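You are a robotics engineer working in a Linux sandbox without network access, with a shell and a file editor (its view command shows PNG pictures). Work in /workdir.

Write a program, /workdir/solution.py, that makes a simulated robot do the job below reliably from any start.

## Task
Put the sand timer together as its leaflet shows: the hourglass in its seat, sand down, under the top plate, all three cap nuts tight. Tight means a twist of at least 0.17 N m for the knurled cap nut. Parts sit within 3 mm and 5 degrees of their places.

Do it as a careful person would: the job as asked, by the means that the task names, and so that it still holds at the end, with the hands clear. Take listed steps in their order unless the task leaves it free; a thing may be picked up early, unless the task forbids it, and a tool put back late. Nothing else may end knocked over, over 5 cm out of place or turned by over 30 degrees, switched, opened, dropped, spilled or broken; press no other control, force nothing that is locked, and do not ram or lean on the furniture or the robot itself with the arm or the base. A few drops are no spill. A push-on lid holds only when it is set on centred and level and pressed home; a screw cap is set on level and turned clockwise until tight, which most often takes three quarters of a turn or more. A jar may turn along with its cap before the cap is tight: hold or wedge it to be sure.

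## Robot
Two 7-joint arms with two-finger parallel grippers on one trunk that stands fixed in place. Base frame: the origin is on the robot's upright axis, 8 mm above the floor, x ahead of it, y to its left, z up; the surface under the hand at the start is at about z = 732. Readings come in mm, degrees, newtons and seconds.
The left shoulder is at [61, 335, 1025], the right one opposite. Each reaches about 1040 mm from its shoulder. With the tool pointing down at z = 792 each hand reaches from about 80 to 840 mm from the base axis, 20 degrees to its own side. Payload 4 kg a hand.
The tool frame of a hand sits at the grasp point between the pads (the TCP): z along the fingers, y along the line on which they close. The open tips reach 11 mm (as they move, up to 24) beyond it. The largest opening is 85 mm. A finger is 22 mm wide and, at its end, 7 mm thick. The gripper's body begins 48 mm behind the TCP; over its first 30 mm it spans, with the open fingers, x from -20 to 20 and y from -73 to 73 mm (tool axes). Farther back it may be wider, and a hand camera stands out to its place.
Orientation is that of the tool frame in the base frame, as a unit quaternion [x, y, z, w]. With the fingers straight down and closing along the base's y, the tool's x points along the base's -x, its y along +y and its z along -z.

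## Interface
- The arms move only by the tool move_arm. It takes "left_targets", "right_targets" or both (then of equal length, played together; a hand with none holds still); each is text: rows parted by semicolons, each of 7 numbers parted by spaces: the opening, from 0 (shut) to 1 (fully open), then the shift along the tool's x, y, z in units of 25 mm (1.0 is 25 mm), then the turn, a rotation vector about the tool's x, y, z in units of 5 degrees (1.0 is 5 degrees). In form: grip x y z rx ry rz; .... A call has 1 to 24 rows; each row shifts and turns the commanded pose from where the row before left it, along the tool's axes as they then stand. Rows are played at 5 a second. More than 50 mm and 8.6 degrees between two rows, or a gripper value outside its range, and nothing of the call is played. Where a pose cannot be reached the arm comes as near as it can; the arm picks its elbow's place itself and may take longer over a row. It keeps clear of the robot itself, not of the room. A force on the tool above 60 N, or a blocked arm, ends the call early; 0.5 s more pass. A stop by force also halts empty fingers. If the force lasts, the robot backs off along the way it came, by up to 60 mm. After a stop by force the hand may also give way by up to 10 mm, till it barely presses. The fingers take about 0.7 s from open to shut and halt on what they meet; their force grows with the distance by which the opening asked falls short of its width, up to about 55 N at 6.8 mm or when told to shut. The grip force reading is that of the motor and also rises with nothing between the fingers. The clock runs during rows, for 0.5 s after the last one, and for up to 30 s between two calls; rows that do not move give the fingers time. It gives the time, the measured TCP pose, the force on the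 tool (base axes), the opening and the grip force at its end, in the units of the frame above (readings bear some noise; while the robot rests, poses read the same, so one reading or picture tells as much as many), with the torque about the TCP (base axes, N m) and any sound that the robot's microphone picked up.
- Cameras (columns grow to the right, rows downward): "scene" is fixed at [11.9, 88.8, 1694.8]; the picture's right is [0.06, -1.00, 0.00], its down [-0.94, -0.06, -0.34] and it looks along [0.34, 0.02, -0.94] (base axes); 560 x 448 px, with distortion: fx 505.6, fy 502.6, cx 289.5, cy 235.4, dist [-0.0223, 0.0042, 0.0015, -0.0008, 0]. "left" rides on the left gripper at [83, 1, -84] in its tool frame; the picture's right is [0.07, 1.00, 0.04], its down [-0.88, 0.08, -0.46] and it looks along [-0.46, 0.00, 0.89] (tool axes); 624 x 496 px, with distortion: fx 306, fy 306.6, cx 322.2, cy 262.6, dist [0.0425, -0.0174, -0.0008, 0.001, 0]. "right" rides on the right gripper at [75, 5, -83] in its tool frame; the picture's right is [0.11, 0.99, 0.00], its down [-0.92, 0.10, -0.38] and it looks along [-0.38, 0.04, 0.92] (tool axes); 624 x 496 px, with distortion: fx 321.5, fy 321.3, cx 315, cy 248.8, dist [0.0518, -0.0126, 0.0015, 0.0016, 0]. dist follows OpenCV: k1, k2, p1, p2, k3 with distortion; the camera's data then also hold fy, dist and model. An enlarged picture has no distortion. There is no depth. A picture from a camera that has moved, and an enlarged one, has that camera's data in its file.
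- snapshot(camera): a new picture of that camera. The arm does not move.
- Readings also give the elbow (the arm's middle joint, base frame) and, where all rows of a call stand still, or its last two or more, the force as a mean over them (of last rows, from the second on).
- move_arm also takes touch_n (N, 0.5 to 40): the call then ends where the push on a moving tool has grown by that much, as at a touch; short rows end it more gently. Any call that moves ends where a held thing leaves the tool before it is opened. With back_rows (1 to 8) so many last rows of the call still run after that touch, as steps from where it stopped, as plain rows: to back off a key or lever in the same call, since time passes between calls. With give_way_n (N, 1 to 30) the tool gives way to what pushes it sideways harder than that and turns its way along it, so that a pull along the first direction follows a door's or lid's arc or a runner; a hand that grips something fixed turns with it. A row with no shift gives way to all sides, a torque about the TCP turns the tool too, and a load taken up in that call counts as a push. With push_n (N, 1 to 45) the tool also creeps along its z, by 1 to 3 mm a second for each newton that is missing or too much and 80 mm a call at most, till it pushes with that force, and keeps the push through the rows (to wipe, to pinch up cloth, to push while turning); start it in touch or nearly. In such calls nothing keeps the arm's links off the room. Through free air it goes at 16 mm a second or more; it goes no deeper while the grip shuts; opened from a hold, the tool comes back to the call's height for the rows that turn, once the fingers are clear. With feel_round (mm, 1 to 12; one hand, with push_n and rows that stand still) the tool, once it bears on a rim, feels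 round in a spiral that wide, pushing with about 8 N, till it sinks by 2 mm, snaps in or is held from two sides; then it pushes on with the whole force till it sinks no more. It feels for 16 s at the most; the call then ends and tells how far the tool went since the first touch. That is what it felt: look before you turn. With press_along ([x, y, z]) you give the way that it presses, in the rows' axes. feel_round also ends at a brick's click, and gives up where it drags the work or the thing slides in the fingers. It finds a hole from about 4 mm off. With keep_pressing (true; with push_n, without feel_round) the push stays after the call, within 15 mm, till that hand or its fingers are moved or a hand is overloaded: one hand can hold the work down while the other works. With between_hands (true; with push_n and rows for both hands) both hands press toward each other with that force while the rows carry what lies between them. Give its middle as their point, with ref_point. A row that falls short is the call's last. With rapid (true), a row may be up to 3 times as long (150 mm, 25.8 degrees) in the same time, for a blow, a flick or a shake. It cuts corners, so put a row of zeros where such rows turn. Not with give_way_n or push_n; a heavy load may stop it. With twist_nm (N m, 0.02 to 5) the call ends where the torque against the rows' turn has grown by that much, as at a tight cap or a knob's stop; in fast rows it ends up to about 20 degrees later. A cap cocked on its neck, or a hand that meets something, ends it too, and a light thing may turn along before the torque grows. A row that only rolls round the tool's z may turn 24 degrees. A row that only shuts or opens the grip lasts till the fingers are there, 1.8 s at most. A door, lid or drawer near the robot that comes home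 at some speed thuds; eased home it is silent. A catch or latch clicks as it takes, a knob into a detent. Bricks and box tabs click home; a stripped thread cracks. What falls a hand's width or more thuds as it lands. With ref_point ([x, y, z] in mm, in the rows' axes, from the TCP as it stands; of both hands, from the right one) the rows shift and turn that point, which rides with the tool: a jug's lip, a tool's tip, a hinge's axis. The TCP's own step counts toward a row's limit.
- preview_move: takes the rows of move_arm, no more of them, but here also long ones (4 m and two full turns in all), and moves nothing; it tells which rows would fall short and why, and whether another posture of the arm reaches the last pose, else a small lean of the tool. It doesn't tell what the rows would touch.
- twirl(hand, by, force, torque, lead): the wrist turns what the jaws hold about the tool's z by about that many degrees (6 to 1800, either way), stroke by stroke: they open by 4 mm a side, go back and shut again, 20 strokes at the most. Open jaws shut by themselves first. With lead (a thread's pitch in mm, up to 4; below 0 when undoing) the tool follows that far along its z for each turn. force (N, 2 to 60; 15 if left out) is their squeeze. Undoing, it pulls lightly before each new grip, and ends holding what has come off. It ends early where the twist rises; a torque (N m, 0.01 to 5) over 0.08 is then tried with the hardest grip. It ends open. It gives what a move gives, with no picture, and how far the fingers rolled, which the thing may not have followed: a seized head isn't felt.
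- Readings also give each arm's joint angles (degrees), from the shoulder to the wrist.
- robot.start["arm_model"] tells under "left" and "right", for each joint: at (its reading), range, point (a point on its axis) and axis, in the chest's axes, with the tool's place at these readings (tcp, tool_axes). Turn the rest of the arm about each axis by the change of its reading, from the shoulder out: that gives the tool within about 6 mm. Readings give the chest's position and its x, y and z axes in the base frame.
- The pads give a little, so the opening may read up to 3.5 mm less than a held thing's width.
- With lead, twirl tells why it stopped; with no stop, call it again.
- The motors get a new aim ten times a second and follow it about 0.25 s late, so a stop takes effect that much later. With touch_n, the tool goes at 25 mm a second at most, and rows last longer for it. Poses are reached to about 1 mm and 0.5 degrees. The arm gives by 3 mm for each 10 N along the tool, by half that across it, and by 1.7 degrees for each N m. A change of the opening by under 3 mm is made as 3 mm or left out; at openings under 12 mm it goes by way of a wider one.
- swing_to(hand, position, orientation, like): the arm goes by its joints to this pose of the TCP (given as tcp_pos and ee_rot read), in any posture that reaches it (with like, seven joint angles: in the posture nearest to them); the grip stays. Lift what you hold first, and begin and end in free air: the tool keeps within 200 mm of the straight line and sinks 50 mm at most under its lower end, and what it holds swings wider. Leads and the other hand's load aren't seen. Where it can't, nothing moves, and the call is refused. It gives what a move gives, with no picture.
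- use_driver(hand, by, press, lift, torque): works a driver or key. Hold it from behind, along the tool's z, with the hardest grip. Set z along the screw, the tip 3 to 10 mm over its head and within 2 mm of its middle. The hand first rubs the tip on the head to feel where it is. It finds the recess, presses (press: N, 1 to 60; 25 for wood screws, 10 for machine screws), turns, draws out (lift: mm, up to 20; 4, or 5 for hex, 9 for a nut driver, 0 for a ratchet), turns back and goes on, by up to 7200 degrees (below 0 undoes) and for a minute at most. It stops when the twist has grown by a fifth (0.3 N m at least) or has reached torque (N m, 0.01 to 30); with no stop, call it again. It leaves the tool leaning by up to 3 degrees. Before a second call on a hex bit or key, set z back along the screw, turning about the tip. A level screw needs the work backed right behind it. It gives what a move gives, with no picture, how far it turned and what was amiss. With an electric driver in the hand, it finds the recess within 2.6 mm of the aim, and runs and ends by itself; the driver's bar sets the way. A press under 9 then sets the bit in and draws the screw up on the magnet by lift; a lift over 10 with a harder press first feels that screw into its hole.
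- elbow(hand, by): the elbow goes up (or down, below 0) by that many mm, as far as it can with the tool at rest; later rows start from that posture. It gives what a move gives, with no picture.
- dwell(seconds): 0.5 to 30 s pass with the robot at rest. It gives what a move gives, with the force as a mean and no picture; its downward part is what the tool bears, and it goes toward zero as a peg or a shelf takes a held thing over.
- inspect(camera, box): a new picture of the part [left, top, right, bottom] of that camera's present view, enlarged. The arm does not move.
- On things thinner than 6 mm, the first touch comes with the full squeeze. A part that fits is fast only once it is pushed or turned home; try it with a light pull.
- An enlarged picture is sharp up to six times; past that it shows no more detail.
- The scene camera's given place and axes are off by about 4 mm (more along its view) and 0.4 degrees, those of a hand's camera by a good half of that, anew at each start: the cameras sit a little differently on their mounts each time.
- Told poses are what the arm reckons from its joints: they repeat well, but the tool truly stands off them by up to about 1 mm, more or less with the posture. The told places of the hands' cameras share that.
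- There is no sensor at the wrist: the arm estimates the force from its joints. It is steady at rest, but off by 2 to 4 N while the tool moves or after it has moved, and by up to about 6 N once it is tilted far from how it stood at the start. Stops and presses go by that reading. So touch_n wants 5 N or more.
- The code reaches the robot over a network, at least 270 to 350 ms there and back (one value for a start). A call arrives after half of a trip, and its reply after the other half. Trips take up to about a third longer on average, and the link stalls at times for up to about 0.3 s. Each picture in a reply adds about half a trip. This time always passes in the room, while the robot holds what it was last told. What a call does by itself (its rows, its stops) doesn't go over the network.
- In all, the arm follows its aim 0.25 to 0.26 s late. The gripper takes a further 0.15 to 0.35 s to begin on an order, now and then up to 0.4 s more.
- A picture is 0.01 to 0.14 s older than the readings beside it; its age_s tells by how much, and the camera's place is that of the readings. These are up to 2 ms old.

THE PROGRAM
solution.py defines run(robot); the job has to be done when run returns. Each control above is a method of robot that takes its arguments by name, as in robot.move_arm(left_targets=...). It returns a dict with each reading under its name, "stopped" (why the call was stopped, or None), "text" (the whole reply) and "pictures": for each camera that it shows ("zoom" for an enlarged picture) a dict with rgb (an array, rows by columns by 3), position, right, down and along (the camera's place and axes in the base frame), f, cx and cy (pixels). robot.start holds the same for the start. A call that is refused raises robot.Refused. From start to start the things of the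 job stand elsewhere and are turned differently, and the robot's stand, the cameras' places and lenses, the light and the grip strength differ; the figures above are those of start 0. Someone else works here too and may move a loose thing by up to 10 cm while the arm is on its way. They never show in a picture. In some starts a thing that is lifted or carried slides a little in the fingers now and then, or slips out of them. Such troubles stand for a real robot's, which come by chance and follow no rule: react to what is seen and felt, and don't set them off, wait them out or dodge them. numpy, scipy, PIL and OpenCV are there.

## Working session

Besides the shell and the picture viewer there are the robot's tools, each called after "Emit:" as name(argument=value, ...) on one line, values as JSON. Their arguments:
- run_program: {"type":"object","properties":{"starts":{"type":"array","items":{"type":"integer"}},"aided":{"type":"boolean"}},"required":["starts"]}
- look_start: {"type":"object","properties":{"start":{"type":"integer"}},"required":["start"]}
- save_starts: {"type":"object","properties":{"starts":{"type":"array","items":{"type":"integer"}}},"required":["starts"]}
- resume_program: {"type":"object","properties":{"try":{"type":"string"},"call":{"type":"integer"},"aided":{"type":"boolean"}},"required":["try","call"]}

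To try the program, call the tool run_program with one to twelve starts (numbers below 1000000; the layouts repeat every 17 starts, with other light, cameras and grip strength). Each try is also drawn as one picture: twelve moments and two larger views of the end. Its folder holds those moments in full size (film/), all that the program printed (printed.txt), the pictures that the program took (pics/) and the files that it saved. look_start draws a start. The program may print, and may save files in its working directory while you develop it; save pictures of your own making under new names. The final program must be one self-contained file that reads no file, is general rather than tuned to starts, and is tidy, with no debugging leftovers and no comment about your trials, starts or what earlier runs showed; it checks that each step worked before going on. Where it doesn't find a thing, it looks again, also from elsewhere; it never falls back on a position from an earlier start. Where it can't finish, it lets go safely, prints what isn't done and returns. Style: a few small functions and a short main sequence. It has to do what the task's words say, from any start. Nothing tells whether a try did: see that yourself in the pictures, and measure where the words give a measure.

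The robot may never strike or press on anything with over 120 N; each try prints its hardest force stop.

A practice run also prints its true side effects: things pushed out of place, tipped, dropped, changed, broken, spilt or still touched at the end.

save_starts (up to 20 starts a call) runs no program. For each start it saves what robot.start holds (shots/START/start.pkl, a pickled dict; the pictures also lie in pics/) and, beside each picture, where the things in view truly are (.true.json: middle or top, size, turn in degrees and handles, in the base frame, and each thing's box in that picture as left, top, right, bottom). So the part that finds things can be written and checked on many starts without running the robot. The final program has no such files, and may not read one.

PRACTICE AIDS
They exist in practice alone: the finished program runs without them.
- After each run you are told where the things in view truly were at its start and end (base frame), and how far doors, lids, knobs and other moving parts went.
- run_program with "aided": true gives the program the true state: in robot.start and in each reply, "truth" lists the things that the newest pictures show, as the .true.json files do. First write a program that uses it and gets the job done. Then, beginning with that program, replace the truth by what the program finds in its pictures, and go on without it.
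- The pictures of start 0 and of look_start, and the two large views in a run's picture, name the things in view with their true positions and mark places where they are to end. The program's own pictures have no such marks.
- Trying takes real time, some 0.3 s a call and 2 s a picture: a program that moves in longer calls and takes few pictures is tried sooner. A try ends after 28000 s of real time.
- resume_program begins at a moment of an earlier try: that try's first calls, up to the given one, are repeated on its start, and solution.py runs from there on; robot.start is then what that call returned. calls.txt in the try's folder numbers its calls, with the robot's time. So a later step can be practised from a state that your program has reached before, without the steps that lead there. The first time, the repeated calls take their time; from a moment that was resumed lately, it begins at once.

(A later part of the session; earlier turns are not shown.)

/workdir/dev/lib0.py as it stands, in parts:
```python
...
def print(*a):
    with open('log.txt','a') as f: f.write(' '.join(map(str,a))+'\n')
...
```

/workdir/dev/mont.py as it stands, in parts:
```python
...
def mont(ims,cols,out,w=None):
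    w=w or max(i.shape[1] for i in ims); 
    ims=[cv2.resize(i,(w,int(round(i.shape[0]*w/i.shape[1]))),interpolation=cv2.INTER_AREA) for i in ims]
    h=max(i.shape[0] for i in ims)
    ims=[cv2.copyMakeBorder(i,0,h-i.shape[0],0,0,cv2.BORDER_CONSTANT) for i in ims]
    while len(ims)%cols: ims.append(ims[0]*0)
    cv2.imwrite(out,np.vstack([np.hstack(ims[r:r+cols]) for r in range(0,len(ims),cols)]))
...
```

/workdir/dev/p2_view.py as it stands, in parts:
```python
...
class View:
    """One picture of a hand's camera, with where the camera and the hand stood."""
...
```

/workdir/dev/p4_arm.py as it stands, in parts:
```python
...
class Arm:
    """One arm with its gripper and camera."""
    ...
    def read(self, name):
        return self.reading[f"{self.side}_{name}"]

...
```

```bash
cd /workdir && ls -la . dev runs | head -100 && cat dev/p0_head.py dev/p2_view.py dev/p4_arm.py
```

```text
.:
total 48
drwxr-xr-x  7 agent agent  4096 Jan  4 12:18 .
drwxr-xr-x 22 root  root   4096 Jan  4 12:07 ..
drwxr-xr-x  2 agent agent  4096 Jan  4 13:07 dev
drwxr-xr-x  2 agent agent  4096 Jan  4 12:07 pics
drwxr-xr-x 25 agent agent  4096 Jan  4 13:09 runs
drwxr-xr-x 36 agent agent  4096 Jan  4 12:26 shots
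-rw-r--r--  1 agent agent 17620 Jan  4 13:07 solution.py
drwxr-xr-x  3 agent agent  4096 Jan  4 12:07 start0

dev:
total 10396
drwxr-xr-x 2 agent agent    4096 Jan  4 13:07 .
drwxr-xr-x 7 agent agent    4096 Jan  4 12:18 ..
-rw-r--r-- 1 agent agent 2495826 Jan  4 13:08 a.png
-rw-r--r-- 1 agent agent 1516505 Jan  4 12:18 b.png
-rw-r--r-- 1 agent agent     592 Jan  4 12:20 cam.py
-rw-r--r-- 1 agent agent    7710 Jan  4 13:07 collect.py
-rw-r--r-- 1 agent agent    2182 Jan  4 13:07 dbg.py
-rw-r--r-- 1 agent agent    3067 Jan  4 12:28 lib0.py
-rw-r--r-- 1 agent agent 3482914 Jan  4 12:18 m0.png
-rw-r--r-- 1 agent agent 3086532 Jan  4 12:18 m1.png
-rw-r--r-- 1 agent agent     770 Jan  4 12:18 mont.py
-rw-r--r-- 1 agent agent    2104 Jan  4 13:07 p0_head.py
-rw-r--r-- 1 agent agent    1226 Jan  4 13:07 p2_view.py
-rw-r--r-- 1 agent agent    4398 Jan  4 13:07 p4_arm.py
-rw-r--r-- 1 agent agent     709 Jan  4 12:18 truth.py

runs:
total 100
drwxr-xr-x 25 agent agent 4096 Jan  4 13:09 .
drwxr-xr-x  7 agent agent 4096 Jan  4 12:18 ..
drwxr-xr-x  4 agent agent 4096 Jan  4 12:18 002_start10
drwxr-xr-x  3 agent agent 4096 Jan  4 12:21 003_start6
drwxr-xr-x  4 agent agent 4096 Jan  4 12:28 005_start3
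drwxr-xr-x  4 agent agent 4096 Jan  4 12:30 006_start3
drwxr-xr-x  4 agent agent 4096 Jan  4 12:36 007_start3
drwxr-xr-x  4 agent agent 4096 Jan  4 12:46 008_start3
drwxr-xr-x  4 agent agent 4096 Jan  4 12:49 009_start3
drwxr-xr-x  4 agent agent 4096 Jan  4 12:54 010_start3
drwxr-xr-x  4 agent agent 4096 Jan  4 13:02 011_start3
drwxr-xr-x  4 agent agent 4096 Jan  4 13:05 012_start3
drwxr-xr-x  4 agent agent 4096 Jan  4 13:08 013_start0
drwxr-xr-x  4 agent agent 4096 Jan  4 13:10 014_start18
drwxr-xr-x  4 agent agent 4096 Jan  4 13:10 014_start19
drwxr-xr-x  4 agent agent 4096 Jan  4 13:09 014_start21
drwxr-xr-x  4 agent agent 4096 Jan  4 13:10 014_start22
drwxr-xr-x  4 agent agent 4096 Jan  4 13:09 014_start24
drwxr-xr-x  4 agent agent 4096 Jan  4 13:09 014_start25
drwxr-xr-x  4 agent agent 4096 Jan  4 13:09 014_start26
drwxr-xr-x  4 agent agent 4096 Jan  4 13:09 014_start28
drwxr-xr-x  4 agent agent 4096 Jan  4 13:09 014_start30
drwxr-xr-x  4 agent agent 4096 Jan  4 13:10 014_start31
drwxr-xr-x  4 agent agent 4096 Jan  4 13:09 014_start32
drwxr-xr-x  4 agent agent 4096 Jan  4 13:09 014_start33
"""Assemble the sand timer: hourglass into its seat, top plate on, three cap nuts tight.

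Lengths are in mm and angles in degrees. Poses are 4 x 4 matrices in the base frame.
"""
import itertools
from dataclasses import dataclass

import cv2
import numpy as np
from scipy.ndimage import gaussian_filter1d, map_coordinates, uniform_filter1d
from scipy.optimize import least_squares
from scipy.spatial import cKDTree
from scipy.spatial.transform import Rotation

TABLE_GUESS = 740.0    # where the search begins; the true height is measured
TIP = 23.5             # the nearly shut fingertips lie this far beyond the TCP
WRIST = 309.0          # the wrist's centre lies this far behind the TCP
FULL_OPEN = 85.0
CRUISE = 245.0         # TCP height over the table that clears the frame
UP = np.array([0.0, 0.0, 1.0])


class Trouble(Exception):
    """A step did not go as planned."""


# ---------------------------------------------------------------- geometry

def toward(angle):
    return np.array([np.cos(np.radians(angle)), np.sin(np.radians(angle)), 0.0])


def bearing(vector):
    return np.degrees(np.arctan2(vector[1], vector[0]))


def wrap(angle, period=360.0):
    return (angle + period / 2) % period - period / 2


def rigid(shift=(0, 0, 0), turn=(0, 0, 0)):
    pose = np.eye(4)
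    pose[:3, :3] = Rotation.from_rotvec(turn, degrees=True).as_matrix()
    pose[:3, 3] = shift
    return pose


def apply(pose, points):
    return np.asarray(points, float) @ pose[:3, :3].T + pose[:3, 3]


def between(first, second):
    """Shift and turn that lead from one pose to another, in the axes of the first."""
    step = np.linalg.inv(first) @ second
    return step[:3, 3], Rotation.from_matrix(step[:3, :3]).as_rotvec(degrees=True)


def at_height(pose, z):
    return rigid(UP * (z - pose[2, 3])) @ pose


def hand_pose(point, heading, lean=0.0):
    """Fingers down, camera on the side of `heading`; `lean` swings the fingers that way."""
    return rigid(point, UP * heading) @ rigid(turn=(180, 0, 0)) @ rigid(turn=(0, lean, 0))


def heading_of(pose):
    return bearing(pose[:3, 1]) + 90


# ---------------------------------------------------------------- pictures

class View:
    """One picture of a hand's camera, with where the camera and the hand stood."""

    def __init__(self, picture, arm):
        self.arm, self.tool, self.opening = arm, arm.pose, arm.width
        self.rgb = np.asarray(picture["rgb"], np.float32)
        self.told = np.eye(4)
        self.told[:3] = np.transpose([picture[k] for k in ("right", "down", "along", "position")])
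        self.focal = np.array([picture["f"], picture.get("fy", picture["f"])])
        self.centre = np.array([picture["cx"], picture["cy"]])
        self.dist = picture.get("dist", np.zeros(5))
        self.size = np.array(self.rgb.shape[1::-1])

    def project(self, points):
        local = apply(np.linalg.inv(self.told @ self.arm.camera_error), points)
        depth = np.maximum(local[..., 2], 0.4 * np.hypot(local[..., 0], local[..., 1]) + 1)
        x, y = local[..., 0] / depth, local[..., 1] / depth
        k1, k2, p1, p2, _ = self.dist
        r2 = np.minimum(x * x + y * y, 2.5)
        gain = 1 + k1 * r2 + k2 * r2 * r2 + 2 * (p1 * y + p2 * x)
        return np.stack([x * gain + p2 * r2, y * gain + p1 * r2], -1) * self.focal + self.centre


# ---------------------------------------------------------------- arms

class Arm:
    """One arm with its gripper and camera."""

    def __init__(self, robot, side):
        start = robot.start
        self.robot, self.side, self.reading = robot, side, start
        self.sign = 1 if side == "left" else -1
        self.shoulder = np.add(start["chest position"], start["arm_model"][side]["point"][1])
        self.aim, self.opening = self.pose, FULL_OPEN
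        self.camera_error = np.eye(4)
        self.first_view = View(start["pictures"][side], self)
        self.mount = np.linalg.inv(self.pose) @ self.first_view.told

    def read(self, name):
        return self.reading[f"{self.side}_{name}"]

    @property
    def pose(self):
        return rigid(self.read("tcp_pos"), Rotation.from_quat(self.read("ee_rot")).as_rotvec(degrees=True))

    @property
    def width(self):
        return self.read("gripper_width")

    def stretch(self, pose):
        """From the shoulder to the wrist."""
        return apply(pose, (0, 0, -WRIST)) - self.shoulder

    def twist(self, pose):
        """Roughly how far the last joint stands from its middle."""
        return wrap(heading_of(pose) - bearing(self.stretch(pose)))

    def likes(self, pose, twist=125):
        return 285 < np.linalg.norm(self.stretch(pose)) < 712 and abs(self.twist(pose)) <= twist

    def rows(self, poses, step, turn):
        """Rows along straight legs through the poses, turning the way that the wrist allows."""
        now, rows = self.aim, []
        joint = -self.sign * self.read("joint angles")[6]
        twist = joint + wrap(self.twist(now) - joint)
        for goal in poses:
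            spin = wrap(heading_of(goal) - heading_of(now))
            twist += spin - wrap(bearing(self.stretch(goal)) - bearing(self.stretch(now)))
            if abs(spin) > 5:
                spin, twist = spin + wrap(twist) - twist, wrap(twist)
            begin, shift = now, goal[:3, 3] - now[:3, 3]
            tilt = between(rigid(turn=UP * spin) @ begin, goal)[1]
            count = int(max(np.linalg.norm(shift) / step, np.hypot(spin, np.linalg.norm(tilt)) / turn)) + 1
            for part in np.arange(1, count + 1) / count:
                after = rigid(turn=UP * spin * part) @ begin @ rigid(turn=tilt * part)
                after[:3, 3] = begin[:3, 3] + shift * part
                move, rotate = between(now, after)
                rows.append(" ".join(f"{v:.5f}" for v in (self.opening / FULL_OPEN, *move / 25, *rotate / 5)))
                now = after
        return rows

    def reaches(self, *poses):
        rows = "; ".join(self.rows(poses, 250, 45))
        return "short" not in self.robot.preview_move(**{f"{self.side}_targets": rows})["text"]

    def move(self, *poses, step=35.0, touch=None):
        """Go through the poses. With `touch` (N), stop at a touch and tell whether there was one."""
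        rows = self.rows(poses, step, 8.2)
        options = {"touch_n": touch} if touch else {}
        for first in range(0, len(rows), 24):
            text = "; ".join(rows[first:first + 24])
            self.reading = self.robot.move_arm(**{f"{self.side}_targets": text}, **options)
            why = self.reading["stopped"]
            if why or "out of reach" in self.reading["text"]:
                self.aim = self.pose
                if touch and why and "as was asked" in why:
                    return True
                raise Trouble(f"the {self.side} arm did not arrive: {why or 'out of reach'}")
        self.aim = poses[-1]
        return False

    def jaws(self, opening):
        self.opening = opening
        self.move(*[self.aim] * 3)

    def snapshot(self):
        return View(self.robot.snapshot(camera=self.side)["pictures"][self.side], self)

    def close_up(self, points):
        """An enlarged picture that takes in the points."""
        lens = self.first_view
        pixels = lens.project(apply(lens.tool @ np.linalg.inv(self.pose), points))
        low, high = (np.clip(v, 0, lens.size) for v in (pixels.min(0), pixels.max(0)))
        half = lens.size / 2 * np.clip(np.max((high - low + 36) / lens.size), 1 / 6, 0.98)
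        middle = np.clip((low + high) / 2, half, lens.size - half)
        box = [int(round(v)) for v in (*(middle - half), *(middle + half))]
        return View(self.robot.inspect(camera=self.side, box=box)["pictures"]["zoom"], self)
```

```bash
cd /workdir && cat dev/dbg.py dev/collect.py dev/truth.py dev/mont.py dev/cam.py
```

```text
# ======== debugging wrapper (development only)
import pickle, time, traceback
_run = run
def log(*a):
    with open('log.txt', 'a') as f: f.write(' '.join(map(str, a)) + '\n')
class Spy:
    def __init__(s, robot):
        s.r = robot; s.start = robot.start; s.Refused = robot.Refused; s.rec = [('start', {}, s.slim(robot.start))]
    def slim(s, r):
        r = dict(r); r['pictures'] = {c: {k: (v if k != 'rgb' else int(np.asarray(v).sum())) for k, v in p.items()} for c, p in r.get('pictures', {}).items()}
        return r
    def __getattr__(s, name):
        def call(**kw):
            who = [f.name for f in traceback.extract_stack()[:-1]]
            who = '>'.join(w for w in who[len(who) - who[::-1].index('run'):] if not w.startswith('<'))
            try: r = getattr(s.r, name)(**kw)
            except s.Refused as e:
                s.rec.append((name, kw, str(e))); log(len(s.rec) - 1, who, name, 'REFUSED', e); raise
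            s.rec.append((name, kw, s.slim(r)))
            side = kw.get('hand') or ('left' if 'left_targets' in kw else 'right')
            extra = [l[:150].replace("the force on the tool changed by as much as was asked; the commanded pose now lies on the row's line, as far along as", 'TOUCH') for l in r['text'].split('\n') if not l.startswith(('left_', 'right_', 'chest', 't:', 'right joints', 'left joints'))]
            if 't' in r:
                g = lambda k: r[side + '_' + k]
                R = Rotation.from_quat(g('ee_rot')).as_matrix()
                log(len(s.rec) - 1, who, side[0], 't%.0f' % r['t'], g('tcp_pos'), 'h%.1f l%.1f' % (wrap(heading_of(R)), np.degrees(np.arctan2(R[2, 0], -R[2, 2]))), 'F', g('wrist_force'), 'w', g('gripper_width'), g('grip_force'), 'q7', g('joint angles')[6], 'ez', g('elbow')[2], *extra)
            else: log(len(s.rec) - 1, who, name, *(extra if name == 'preview_move' else []))
            return r
        return call
def run(robot):
    np.set_printoptions(precision=2, suppress=True, linewidth=200)
    spy = Spy(robot); t = time.time()
    try: _run(spy)
    finally:
        log('real', time.time() - t, 'cpu', time.process_time())
        pickle.dump(spy.rec, open('rec.pkl', 'wb'))
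LAYOUTS=[[('sand timer frame', [385.0, 70.0, 817.0], -161.0, [731.0, 902.0]), ('hourglass', [403.0, -112.0, 801.0], 152.0, [731.0, 871.0]), ('three-armed top plate', [328.0, 326.0, 738.0], -3.0, [732.0, 745.0]), ('knurled cap nut', [447.0, 162.0, 740.0], 44.0, [731.0, 749.0]), ('knurled cap nut', [265.0, 10.0, 740.0], -154.0, [731.0, 749.0]), ('knurled cap nut', [327.0, 186.0, 740.0], 13.0, [731.0, 749.0])], [('sand timer frame', [485.0, -51.0, 808.0], -90.0, [731.0, 884.0]), ('hourglass', [628.0, -76.0, 794.0], 174.0, [731.0, 856.0]), ('three-armed top plate', [393.0, 46.0, 737.0], 122.0, [731.0, 744.0]), ('knurled cap nut', [618.0, 87.0, 739.0], 113.0, [731.0, 747.0]), ('knurled cap nut', [356.0, -38.0, 739.0], -122.0, [731.0, 747.0]), ('knurled cap nut', [397.0, -203.0, 739.0], 157.0, [731.0, 747.0])], [('sand timer frame', [527.0, -165.0, 807.0], 115.0, [730.0, 884.0]), ('hourglass', [607.0, -18.0, 793.0], -67.0, [730.0, 856.0]), ('three-armed top plate', [514.0, 129.0, 736.0], -84.0, [730.0, 742.0]), ('knurled cap nut', [357.0, -28.0, 738.0], 38.0, [730.0, 746.0]), ('knurled cap nut', [429.0, -11.0, 738.0], 24.0, [730.0, 746.0]), ('knurled cap nut', [417.0, -89.0, 738.0], -139.0, [730.0, 746.0])], [('sand timer frame', [474.0, -15.0, 819.0], 21.0, [740.0, 899.0]), ('hourglass', [448.0, -194.0, 805.0], 98.0, [740.0, 870.0]), ('three-armed top plate', [491.0, 138.0, 746.0], 75.0, [740.0, 752.0]), ('knurled cap nut', [330.0, 22.0, 748.0], 158.0, [740.0, 756.0]), ('knurled cap nut', [362.0, -51.0, 748.0], -88.0, [740.0, 756.0]), ('knurled cap nut', [345.0, -150.0, 748.0], -140.0, [740.0, 756.0])], [('sand timer frame', [476.0, -211.0, 824.0], 153.0, [738.0, 910.0]), ('hourglass', [369.0, -284.0, 809.0], -80.0, [738.0, 879.0]), ('three-armed top plate', [521.0, 99.0, 745.0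], -140.0, [738.0, 752.0]), ('knurled cap nut', [444.0, -87.0, 747.0], 44.0, [738.0, 756.0]), ('knurled cap nut', [559.0, -56.0, 747.0], -23.0, [738.0, 756.0]), ('knurled cap nut', [493.0, -33.0, 747.0], -49.0, [738.0, 756.0])], [('sand timer frame', [442.0, -185.0, 826.0], 82.0, [748.0, 904.0]), ('hourglass', [541.0, -360.0, 812.0], 41.0, [748.0, 876.0]), ('three-armed top plate', [449.0, -30.0, 754.0], -29.0, [748.0, 761.0]), ('knurled cap nut', [291.0, -196.0, 756.0], -106.0, [748.0, 764.0]), ('knurled cap nut', [334.0, -176.0, 756.0], 86.0, [748.0, 764.0]), ('knurled cap nut', [415.0, -323.0, 756.0], 12.0, [748.0, 764.0])], [('sand timer frame', [515.0, -144.0, 829.0], 101.0, [742.0, 916.0]), ('hourglass', [315.0, -240.0, 813.0], 178.0, [742.0, 885.0]), ('three-armed top plate', [399.0, 62.0, 749.0], -156.0, [742.0, 756.0]), ('knurled cap nut', [330.0, -183.0, 751.0], -176.0, [742.0, 760.0]), ('knurled cap nut', [360.0, 168.0, 751.0], 45.0, [742.0, 760.0]), ('knurled cap nut', [428.0, -238.0, 751.0], 23.0, [742.0, 760.0])], [('sand timer frame', [471.0, -160.0, 827.0], -7.0, [746.0, 909.0]), ('hourglass', [319.0, 13.0, 812.0], 9.0, [746.0, 879.0]), ('three-armed top plate', [410.0, 197.0, 752.0], 117.0, [746.0, 759.0]), ('knurled cap nut', [489.0, 32.0, 754.0], 64.0, [746.0, 763.0]), ('knurled cap nut', [389.0, -11.0, 754.0], 121.0, [746.0, 763.0]), ('knurled cap nut', [432.0, 22.0, 754.0], -85.0, [746.0, 763.0])], [('sand timer frame', [530.0, -42.0, 826.0], 66.0, [744.0, 907.0]), ('hourglass', [392.0, -64.0, 811.0], -117.0, [744.0, 878.0]), ('three-armed top plate', [487.0, 122.0, 750.0], -42.0, [744.0, 757.0]), ('knurled cap nut', [308.0, 70.0, 752.0], 132.0, [744.0, 761.0]), ('knurled cap nut', [330.0, -211.0, 752.0], -93.0, [744.0, 761.0]), ('knurled cap nut', [397.0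, -172.0, 752.0], 167.0, [744.0, 761.0])], [('sand timer frame', [510.0, 90.0, 820.0], -90.0, [741.0, 898.0]), ('hourglass', [441.0, -32.0, 805.0], 76.0, [741.0, 870.0]), ('three-armed top plate', [337.0, -121.0, 747.0], 91.0, [741.0, 753.0]), ('knurled cap nut', [458.0, 282.0, 749.0], 7.0, [741.0, 757.0]), ('knurled cap nut', [372.0, 135.0, 749.0], -32.0, [741.0, 757.0]), ('knurled cap nut', [541.0, -79.0, 749.0], -95.0, [741.0, 757.0])], [('sand timer frame', [351.0, 83.0, 816.0], 9.0, [734.0, 898.0]), ('hourglass', [377.0, 218.0, 801.0], -119.0, [734.0, 868.0]), ('three-armed top plate', [479.0, 71.0, 740.0], -147.0, [734.0, 747.0]), ('knurled cap nut', [245.0, 238.0, 742.0], -33.0, [734.0, 751.0]), ('knurled cap nut', [464.0, -51.0, 742.0], -4.0, [734.0, 751.0]), ('knurled cap nut', [327.0, -20.0, 742.0], -103.0, [734.0, 751.0])], [('sand timer frame', [510.0, -86.0, 829.0], -106.0, [745.0, 913.0]), ('hourglass', [531.0, 55.0, 814.0], -166.0, [745.0, 882.0]), ('three-armed top plate', [370.0, 170.0, 752.0], -52.0, [745.0, 758.0]), ('knurled cap nut', [333.0, -160.0, 754.0], 116.0, [745.0, 763.0]), ('knurled cap nut', [395.0, 42.0, 754.0], -117.0, [745.0, 763.0]), ('knurled cap nut', [440.0, -169.0, 754.0], 66.0, [745.0, 763.0])], [('sand timer frame', [366.0, -62.0, 824.0], -69.0, [742.0, 907.0]), ('hourglass', [486.0, 228.0, 809.0], -142.0, [742.0, 877.0]), ('three-armed top plate', [553.0, 114.0, 748.0], 19.0, [742.0, 755.0]), ('knurled cap nut', [413.0, 285.0, 750.0], -174.0, [742.0, 759.0]), ('knurled cap nut', [380.0, 225.0, 750.0], -123.0, [742.0, 759.0]), ('knurled cap nut', [373.0, 23.0, 750.0], -83.0, [742.0, 759.0])], [('sand timer frame', [527.0, -25.0, 836.0], 5.0, [748.0, 924.0]), ('hourglass', [394.0, 16.0, 820.0], 1.0, [748.0, 892.0]), ('three-armed top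 plate', [567.0, 118.0, 755.0], 8.0, [748.0, 762.0]), ('knurled cap nut', [401.0, 134.0, 757.0], 155.0, [748.0, 766.0]), ('knurled cap nut', [406.0, 233.0, 757.0], -17.0, [748.0, 766.0]), ('knurled cap nut', [571.0, -242.0, 757.0], -68.0, [748.0, 766.0])], [('sand timer frame', [631.0, -173.0, 825.0], 2.0, [743.0, 906.0]), ('hourglass', [575.0, 6.0, 810.0], -149.0, [743.0, 877.0]), ('three-armed top plate', [722.0, 5.0, 750.0], -7.0, [743.0, 756.0]), ('knurled cap nut', [448.0, -139.0, 752.0], -96.0, [743.0, 760.0]), ('knurled cap nut', [610.0, 168.0, 752.0], 22.0, [743.0, 760.0]), ('knurled cap nut', [453.0, -219.0, 752.0], 108.0, [743.0, 760.0])], [('sand timer frame', [375.0, -53.0, 809.0], -40.0, [733.0, 884.0]), ('hourglass', [365.0, -187.0, 795.0], 32.0, [733.0, 857.0]), ('three-armed top plate', [423.0, 138.0, 739.0], 96.0, [733.0, 745.0]), ('knurled cap nut', [511.0, 15.0, 741.0], -14.0, [733.0, 748.0]), ('knurled cap nut', [507.0, -57.0, 741.0], -20.0, [733.0, 748.0]), ('knurled cap nut', [559.0, -137.0, 741.0], -64.0, [733.0, 748.0])]]
def run(robot):
    arms=[Arm(robot,'left'),Arm(robot,'right')]
    seen={tuple(t['centre']) for t in robot.start['truth']}
    L=max(LAYOUTS,key=lambda T: sum(tuple(t[1]) in seen for t in T))
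    park=lambda a: a.move(hand_pose((380,a.sign*520,1080),a.sign*60))
    park(arms[1])
    for a in arms:
        for x,y in ((360,320),(340,120),(560,120),(580,320)):
            a.move(hand_pose((x,a.sign*y,1075),a.sign*90 if y>200 else a.sign*75)); a.snapshot()
        park(a)
    fr=[t for t in L if 'frame' in t[0]][0]; z0=fr[3][0]
    a=arms[0] if fr[1][1]>0 else arms[1]
    def cyl(t,r,z): return [np.array([*t[1][:2],z0])+r*toward(k)+UP*h for k in range(0,360,30) for h in z]
    c=np.array([*fr[1][:2],z0]); az=bearing(c-a.shoulder)
    for d in (110,35,-40,-115):
        a.move(hand_pose(c+UP*CRUISE-25*toward(az),az+a.sign*d)); a.close_up(cyl(fr,58,[0])+cyl(fr,48,[170]))
    a.jaws(40)
    for t in L:
        if 'frame' in t[0]: continue
        p=np.array([*t[1][:2],z0]); az=bearing(p-a.shoulder)
        g=hand_pose(p+UP*CRUISE,az-a.sign*80)
        if not a.likes(g): continue
        pts=cyl(t,25,[0,140]) if 'hour' in t[0] else cyl(t,60,[0,14]) if 'plate' in t[0] else cyl(t,12,[0,18])
        a.move(g); a.close_up(pts)
import json,glob
def truth(s):
    T={}
    for f in sorted(glob.glob(f'/workdir/shots/{s}/pics/*.true.json')):
        for t in json.load(open(f))['things']:
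            T[(t['name'],tuple(t['centre']))]=t
    return list(T.values())
if __name__=='__main__':
  for s in range(17):
    print('--',s)
    for t in sorted(truth(s),key=lambda t:t['name']):
        if any(k in t['name'] for k in ['sand timer','hourglass','top plate','cap nut','leaflet']):
            print('  ',t['name'],t['centre'],t.get('size'),t.get('yaw'),t.get('tilt'),t.get('foot_top_z'))
    print('    others:',sorted({t['name'] for t in truth(s)}-{'sand timer frame','hourglass','three-armed top plate','knurled cap nut','leaflet'}))
import sys,cv2,numpy as np,os
def mont(ims,cols,out,w=None):
    w=w or max(i.shape[1] for i in ims); 
    ims=[cv2.resize(i,(w,int(round(i.shape[0]*w/i.shape[1]))),interpolation=cv2.INTER_AREA) for i in ims]
    h=max(i.shape[0] for i in ims)
    ims=[cv2.copyMakeBorder(i,0,h-i.shape[0],0,0,cv2.BORDER_CONSTANT) for i in ims]
    while len(ims)%cols: ims.append(ims[0]*0)
    cv2.imwrite(out,np.vstack([np.hstack(ims[r:r+cols]) for r in range(0,len(ims),cols)]))
if __name__=='__main__':
    out,cols,w=sys.argv[1],int(sys.argv[2]),int(sys.argv[3])
    ims=[]
    for f in sys.argv[4:]:
        i=cv2.imread(f); cv2.putText(i,'/'.join(f.split('/')[-3:]).replace('pics/','').replace('runs/','')[:-4],(4,16),0,0.55,(0,255,255),1); ims.append(i)
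    mont(ims,cols,out,w)
import json,numpy as np,cv2
def load(path):
    p=json.load(open(path+'.json'))
    for k in ('position','right','down','along','dist'):
        if k in p: p[k]=np.array(p[k],float)
    p['rgb']=cv2.imread(path+'.png')[:,:,::-1].copy()
    return p
def ray(p,uv):
    return p['along']+p['right']*(uv[0]-p['cx'])/p['f']+p['down']*(uv[1]-p['cy'])/p.get('fy',p['f'])
def atz(p,uv,z):
    r=ray(p,uv); return p['position']+r*(z-p['position'][2])/r[2]
def zat(p,uv,xy):
    r=ray(p,uv); t=np.dot(np.array(xy)-p['position'][:2],r[:2])/np.dot(r[:2],r[:2]); return p['position'][2]+t*r[2], t/p['f']
```

```bash
cd /workdir && ls runs/014_start18 runs/014_start18/pics && cat runs/014_start18/log.txt | cut -c1-200 | head -60 && python3 dev/mont.py dev/a.png 4 480 $(ls runs/014_start18/pics/*.png | grep -v scene | head -20)
```

```text
runs/014_start18:
calls.txt
film
film.png
log.txt
pics
printed.txt
rec.pkl
solution.py

runs/014_start18/pics:
000_left.json
000_left.png
000_right.json
000_right.png
000_scene.json
000_scene.png
007_left.json
007_left.png
010_left.json
010_left.png
012_left.json
012_left.png
015_left.json
015_left.png
019_right.json
019_right.png
021_right.json
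021_right.png
024_right.json
024_right.png
026_right.json
026_right.png
030_zoom.json
030_zoom.png
033_zoom.json
033_zoom.png
035_zoom.json
035_zoom.png
038_zoom.json
038_zoom.png
041_zoom.json
041_zoom.png
044_zoom.json
044_zoom.png
046_zoom.json
046_zoom.png
049_zoom.json
049_zoom.png
1 move r t6 [401.0, -464.8, 1067.3] h-12.2 l0.0 F [-0.7, 0.0, -0.3] w 85.1 0.0 q7 5.2 ez 1439.9
2 move r t8 [380.2, -520.6, 1081.3] h-60.0 l0.1 F [0.7, 0.7, -1.0] w 85.1 0.0 q7 -32.0 ez 1440.0
3 move l t13 [400.9, 282.5, 1059.9] h16.6 l-0.4 F [1.1, 0.2, -0.6] w 85.1 0.1 q7 -24.8 ez 1444.0
4 move l t16 [359.3, 320.6, 1076.1] h90.0 l-0.2 F [2.1, -0.5, -3.3] w 85.1 0.0 q7 -91.3 ez 1445.2
5 snapshot snapshot
6 move l t19 [339.3, 121.0, 1076.3] h75.0 l0.0 F [-0.6, -0.5, -1.4] w 85.1 0.1 q7 -114.1 ez 1442.8
7 snapshot snapshot
8 move l t23 [559.3, 119.6, 1077.1] h75.0 l0.0 F [-0.8, -0.3, -3.9] w 85.1 0.0 q7 -102.2 ez 1377.0
9 snapshot snapshot
10 move l t25 [579.0, 320.0, 1076.7] h89.8 l-0.2 F [0.4, -1.0, -3.0] w 85.1 0.0 q7 -93.6 ez 1391.0
11 snapshot snapshot
12 move l t28 [379.0, 520.0, 1081.6] h60.2 l0.2 F [1.9, -0.2, -2.0] w 85.1 0.1 q7 -30.0 ez 1441.1
13 move r t31 [359.4, -319.4, 1076.1] h-90.0 l0.3 F [1.3, -2.2, 0.4] w 85.1 0.1 q7 -91.6 ez 1446.0
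14 snapshot snapshot
15 move r t33 [340.2, -119.9, 1075.9] h-74.8 l0.4 F [1.1, -1.2, -0.5] w 85.1 0.0 q7 -120.2 ez 1439.8
16 snapshot snapshot
17 move r t36 [560.6, -119.0, 1075.7] h-74.7 l0.1 F [0.0, 0.0, 0.5] w 85.1 0.1 q7 -111.6 ez 1357.9
18 snapshot snapshot
19 move r t39 [580.4, -319.7, 1076.2] h-90.2 l0.0 F [0.0, -0.8, -0.4] w 85.1 0.0 q7 -104.6 ez 1377.0
20 snapshot snapshot
21 move r t42 [380.2, -519.7, 1082.0] h-59.7 l0.1 F [0.7, -0.9, -1.5] w 85.1 0.1 q7 -38.8 ez 1435.9
22 move r t46 [465.1, -65.3, 978.2] h-76.5 l0.1 F [1.0, -1.4, 0.0] w 85.1 0.0 q7 -129.3 ez 1377.9
23 close_up inspect
24 move r t50 [464.7, -63.8, 978.1] h-1.3 l0.1 F [-0.3, -1.1, -0.4] w 85.1 0.0 q7 -64.8 ez 1346.2
25 close_up inspect
26 move r t54 [465.3, -64.3, 978.0] h73.9 l-0.2 F [-0.3, -1.4, 0.7] w 85.1 0.1 q7 0.9 ez 1296.9
27 close_up inspect
28 move r t57 [465.1, -64.3, 978.3] h148.7 l0.1 F [-0.4, -0.8, -0.8] w 85.1 0.1 q7 67.9 ez 1240.0
29 close_up inspect
30 jaws>move r t60 [465.2, -64.2, 978.1] h148.6 l0.2 F [-0.4, -0.9, -0.7] w 40.5 0.7 q7 67.8 ez 1239.8
31 move r t62 [628.2, -75.4, 977.4] h104.3 l0.0 F [-0.8, -0.5, -0.8] w 40.5 0.0 q7 54.3 ez 1215.3
32 close_up inspect
33 move r t65 [392.8, 46.4, 977.8] h128.7 l-0.1 F [1.4, -0.6, 0.3] w 40.5 0.1 q7 36.8 ez 1255.0
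34 close_up inspect
35 move r t67 [355.7, -38.0, 978.3] h125.0 l-0.3 F [0.5, -0.8, 0.7] w 40.5 0.1 q7 28.6 ez 1282.3
36 close_up inspect
37 move r t69 [397.3, -203.1, 978.4] h101.4 l0.4 F [1.2, 0.1, 0.2] w 40.5 0.0 q7 23.7 ez 1285.0
38 close_up inspect
real 46.444705963134766 cpu 0.586155174
```

View /workdir/dev/a.png

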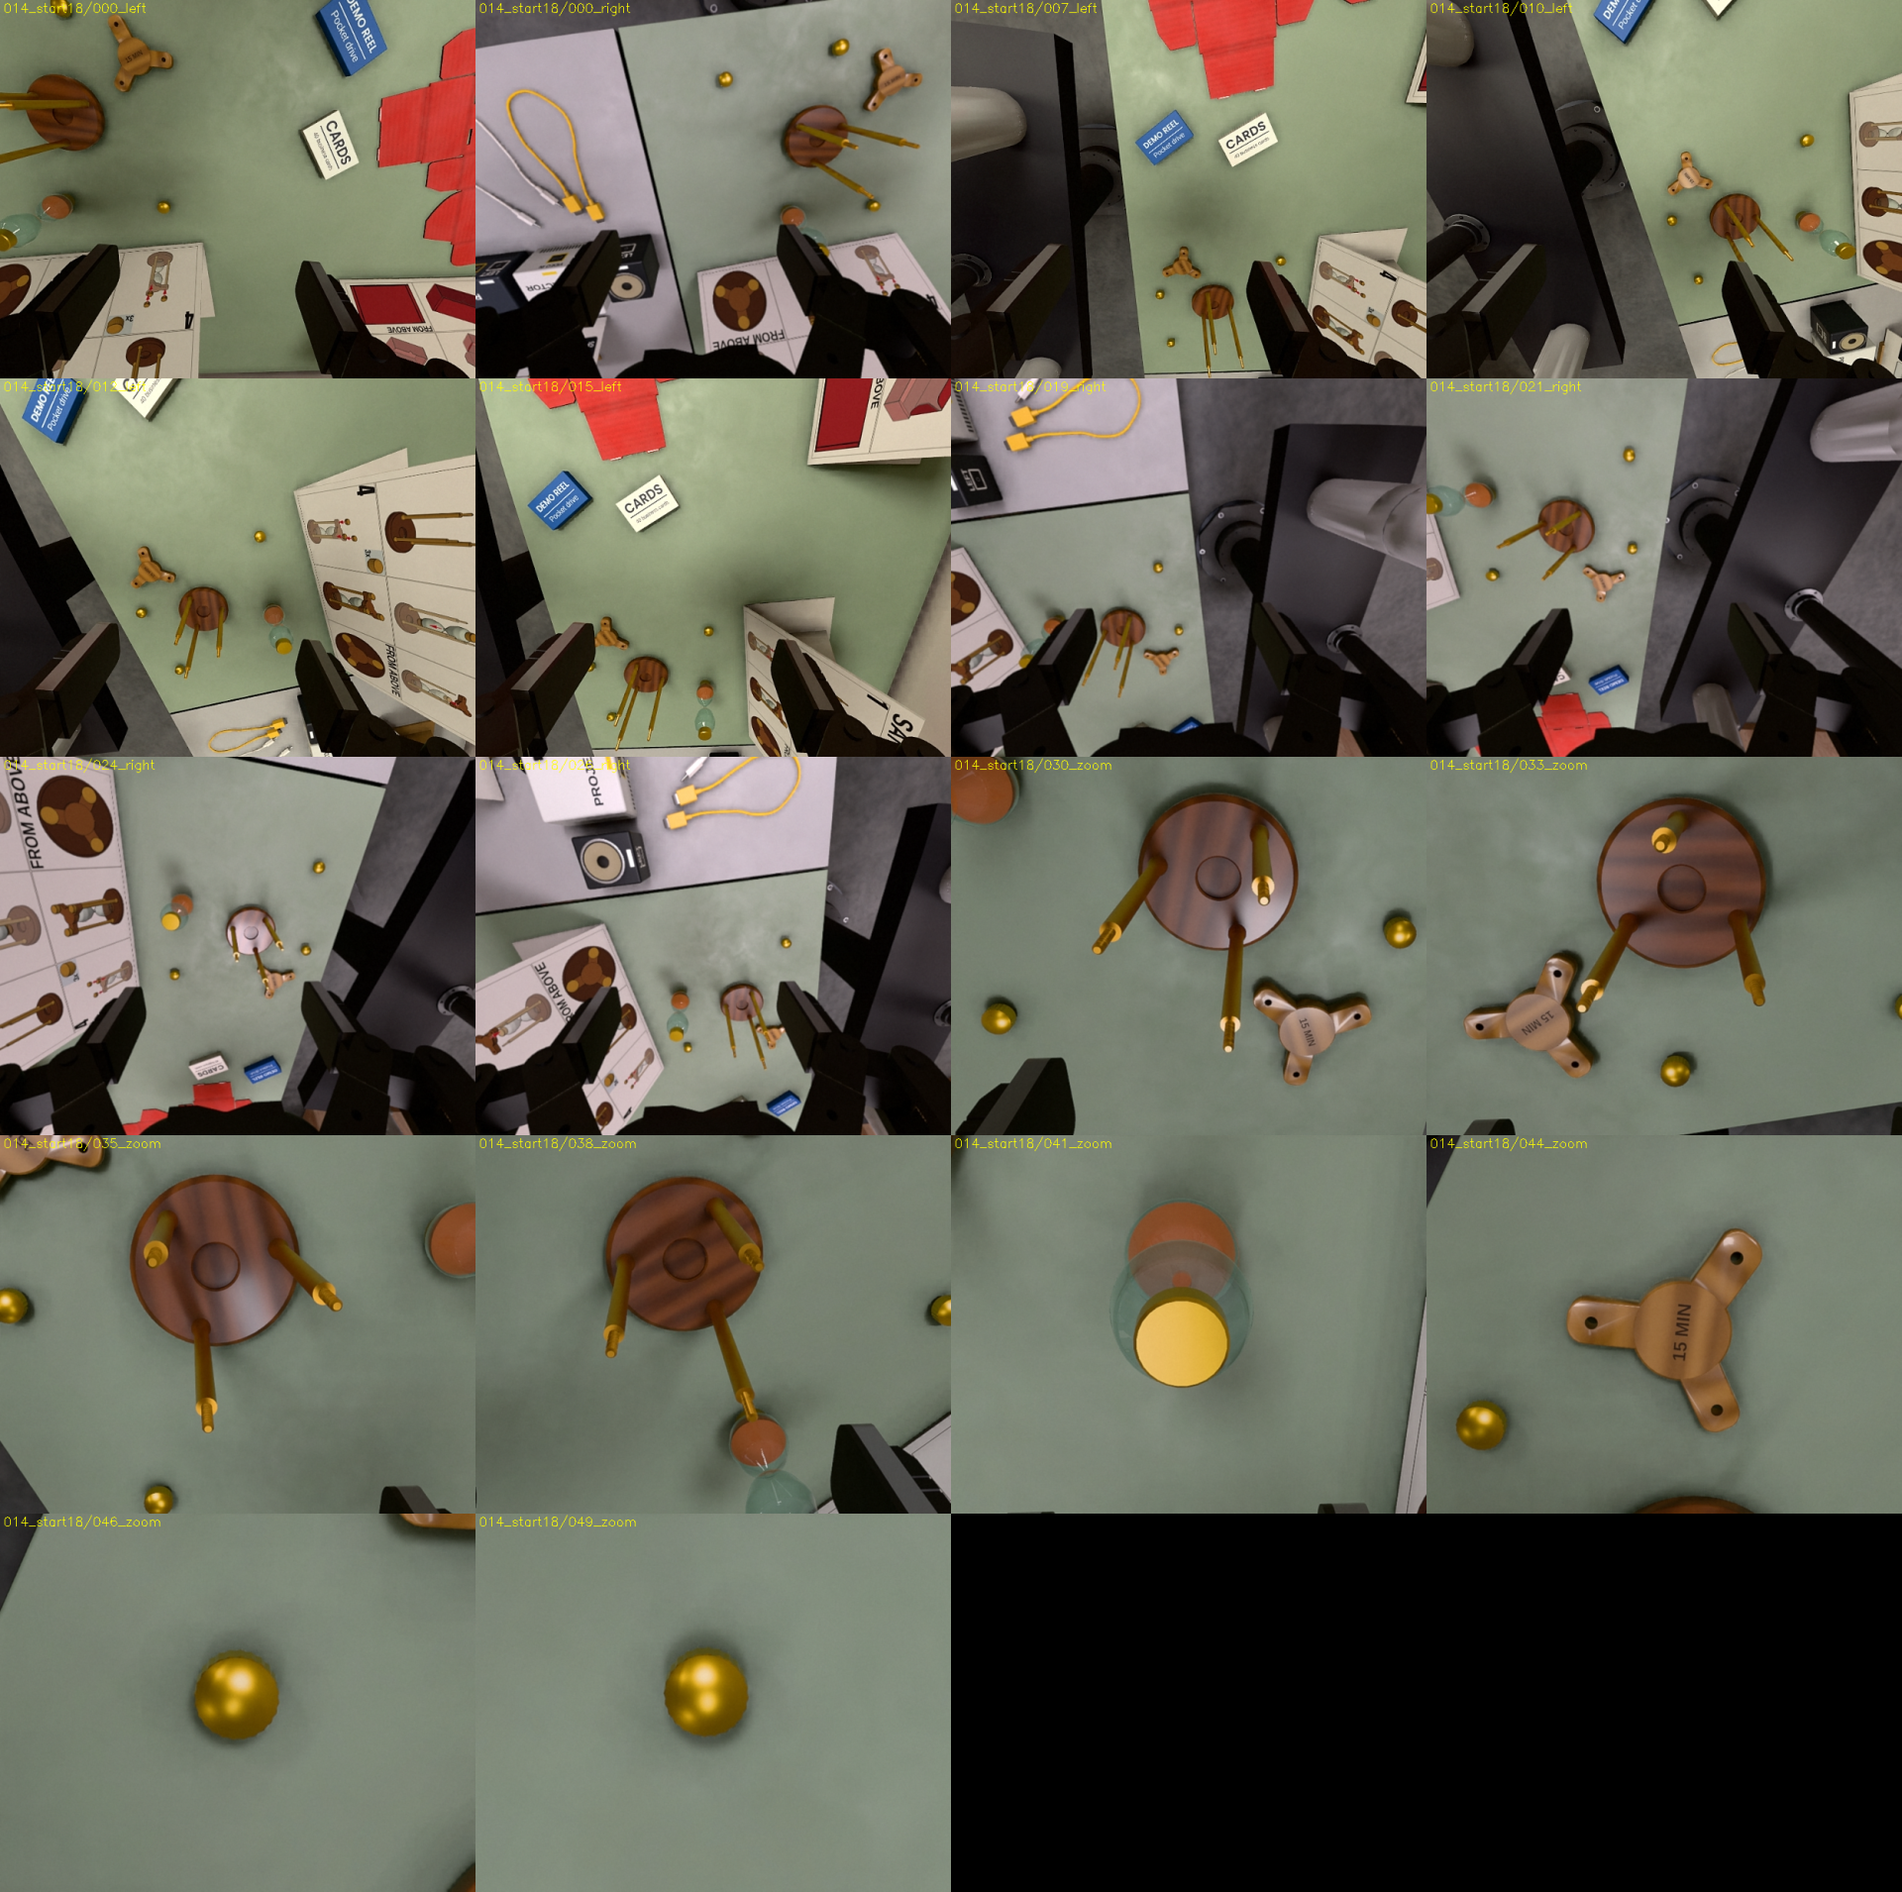

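```bash
cd /workdir && cat > dev/off.py <<'EOF'
import pickle,glob,os,sys,cv2,numpy as np,json
sys.path.insert(0,'/workdir/dev')
from mont import mont
from truth import truth
def build(parts=None):
    files=sorted(glob.glob('/workdir/dev/p[0-9]*.py'))
    src=''.join(open(f).read() for f in files)
    open('/workdir/dev/S.py','w').write(src)
build()
import S
np.set_printoptions(precision=2, suppress=True, linewidth=200)
class Fake: pass
def load(run):
    """returns arms, list of (call index, name, View)"""
    run='/workdir/runs/'+run
    rec=pickle.load(open(run+'/rec.pkl','rb'))
    ims={}
    for f in sorted(glob.glob(run+'/pics/*.png')):
        if 'scene' in f: continue
        im=cv2.imread(f)[:,:,::-1].copy(); ims[int(im.sum())]=(im,f)
    def fill(r):
        for c,p in list(r['pictures'].items()):
            if c!='scene': p['rgb'],p['file']=ims.get(p['rgb'],(np.zeros((496,624,3),np.uint8),None))
    fill(rec[0][2]); rb=Fake(); rb.start=rec[0][2]
    arms={s:S.Arm(rb,s) for s in ('left','right')}; out=[]
    for i,(n,kw,r) in enumerate(rec[1:],1):
        if isinstance(r,str): continue
        if 't' in r:
            for a in arms.values(): a.reading=r
        if n in('snapshot','inspect'):
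            fill(r); p=r['pictures'].get('zoom') or r['pictures'][kw['camera']]
            v=S.View(p,arms[kw['camera']]); v.call=i; v.kind=n; v.file=p['file']; out.append(v)
    return arms,out
RUNS=['013_start0']+['014_start%d'%s for s in (18,19,21,22,24,25,26,28,30,31,32,33)]
def start_of(run): return int(run.split('start')[1])
def bgr(v): return np.ascontiguousarray(np.clip(v.rgb,0,255).astype(np.uint8)[:,:,::-1])
EOF
cat > dev/t1.py <<'EOF'
from off import *
ims=[]
for r in RUNS:
    arms,V=load(r)
    print(r,[v.file is not None for v in V].count(True),len(V), arms['left'].first_view.rgb.sum()>0)
    for k in (2,6):
        im=bgr(V[k]); cv2.putText(im,r,(4,20),0,0.7,(0,255,255),2); ims.append(im)
mont(ims,6,'/workdir/dev/a.png',330)
EOF
cd dev && python3 t1.py
```

```text
013_start0 17 17 True
014_start18 16 16 True
014_start19 17 17 True
014_start21 17 17 True
014_start22 17 17 True
014_start24 17 17 True
014_start25 17 17 True
014_start26 17 17 True
014_start28 17 17 True
014_start30 14 14 True
014_start31 15 15 True
014_start32 15 15 True
014_start33 17 17 True
```

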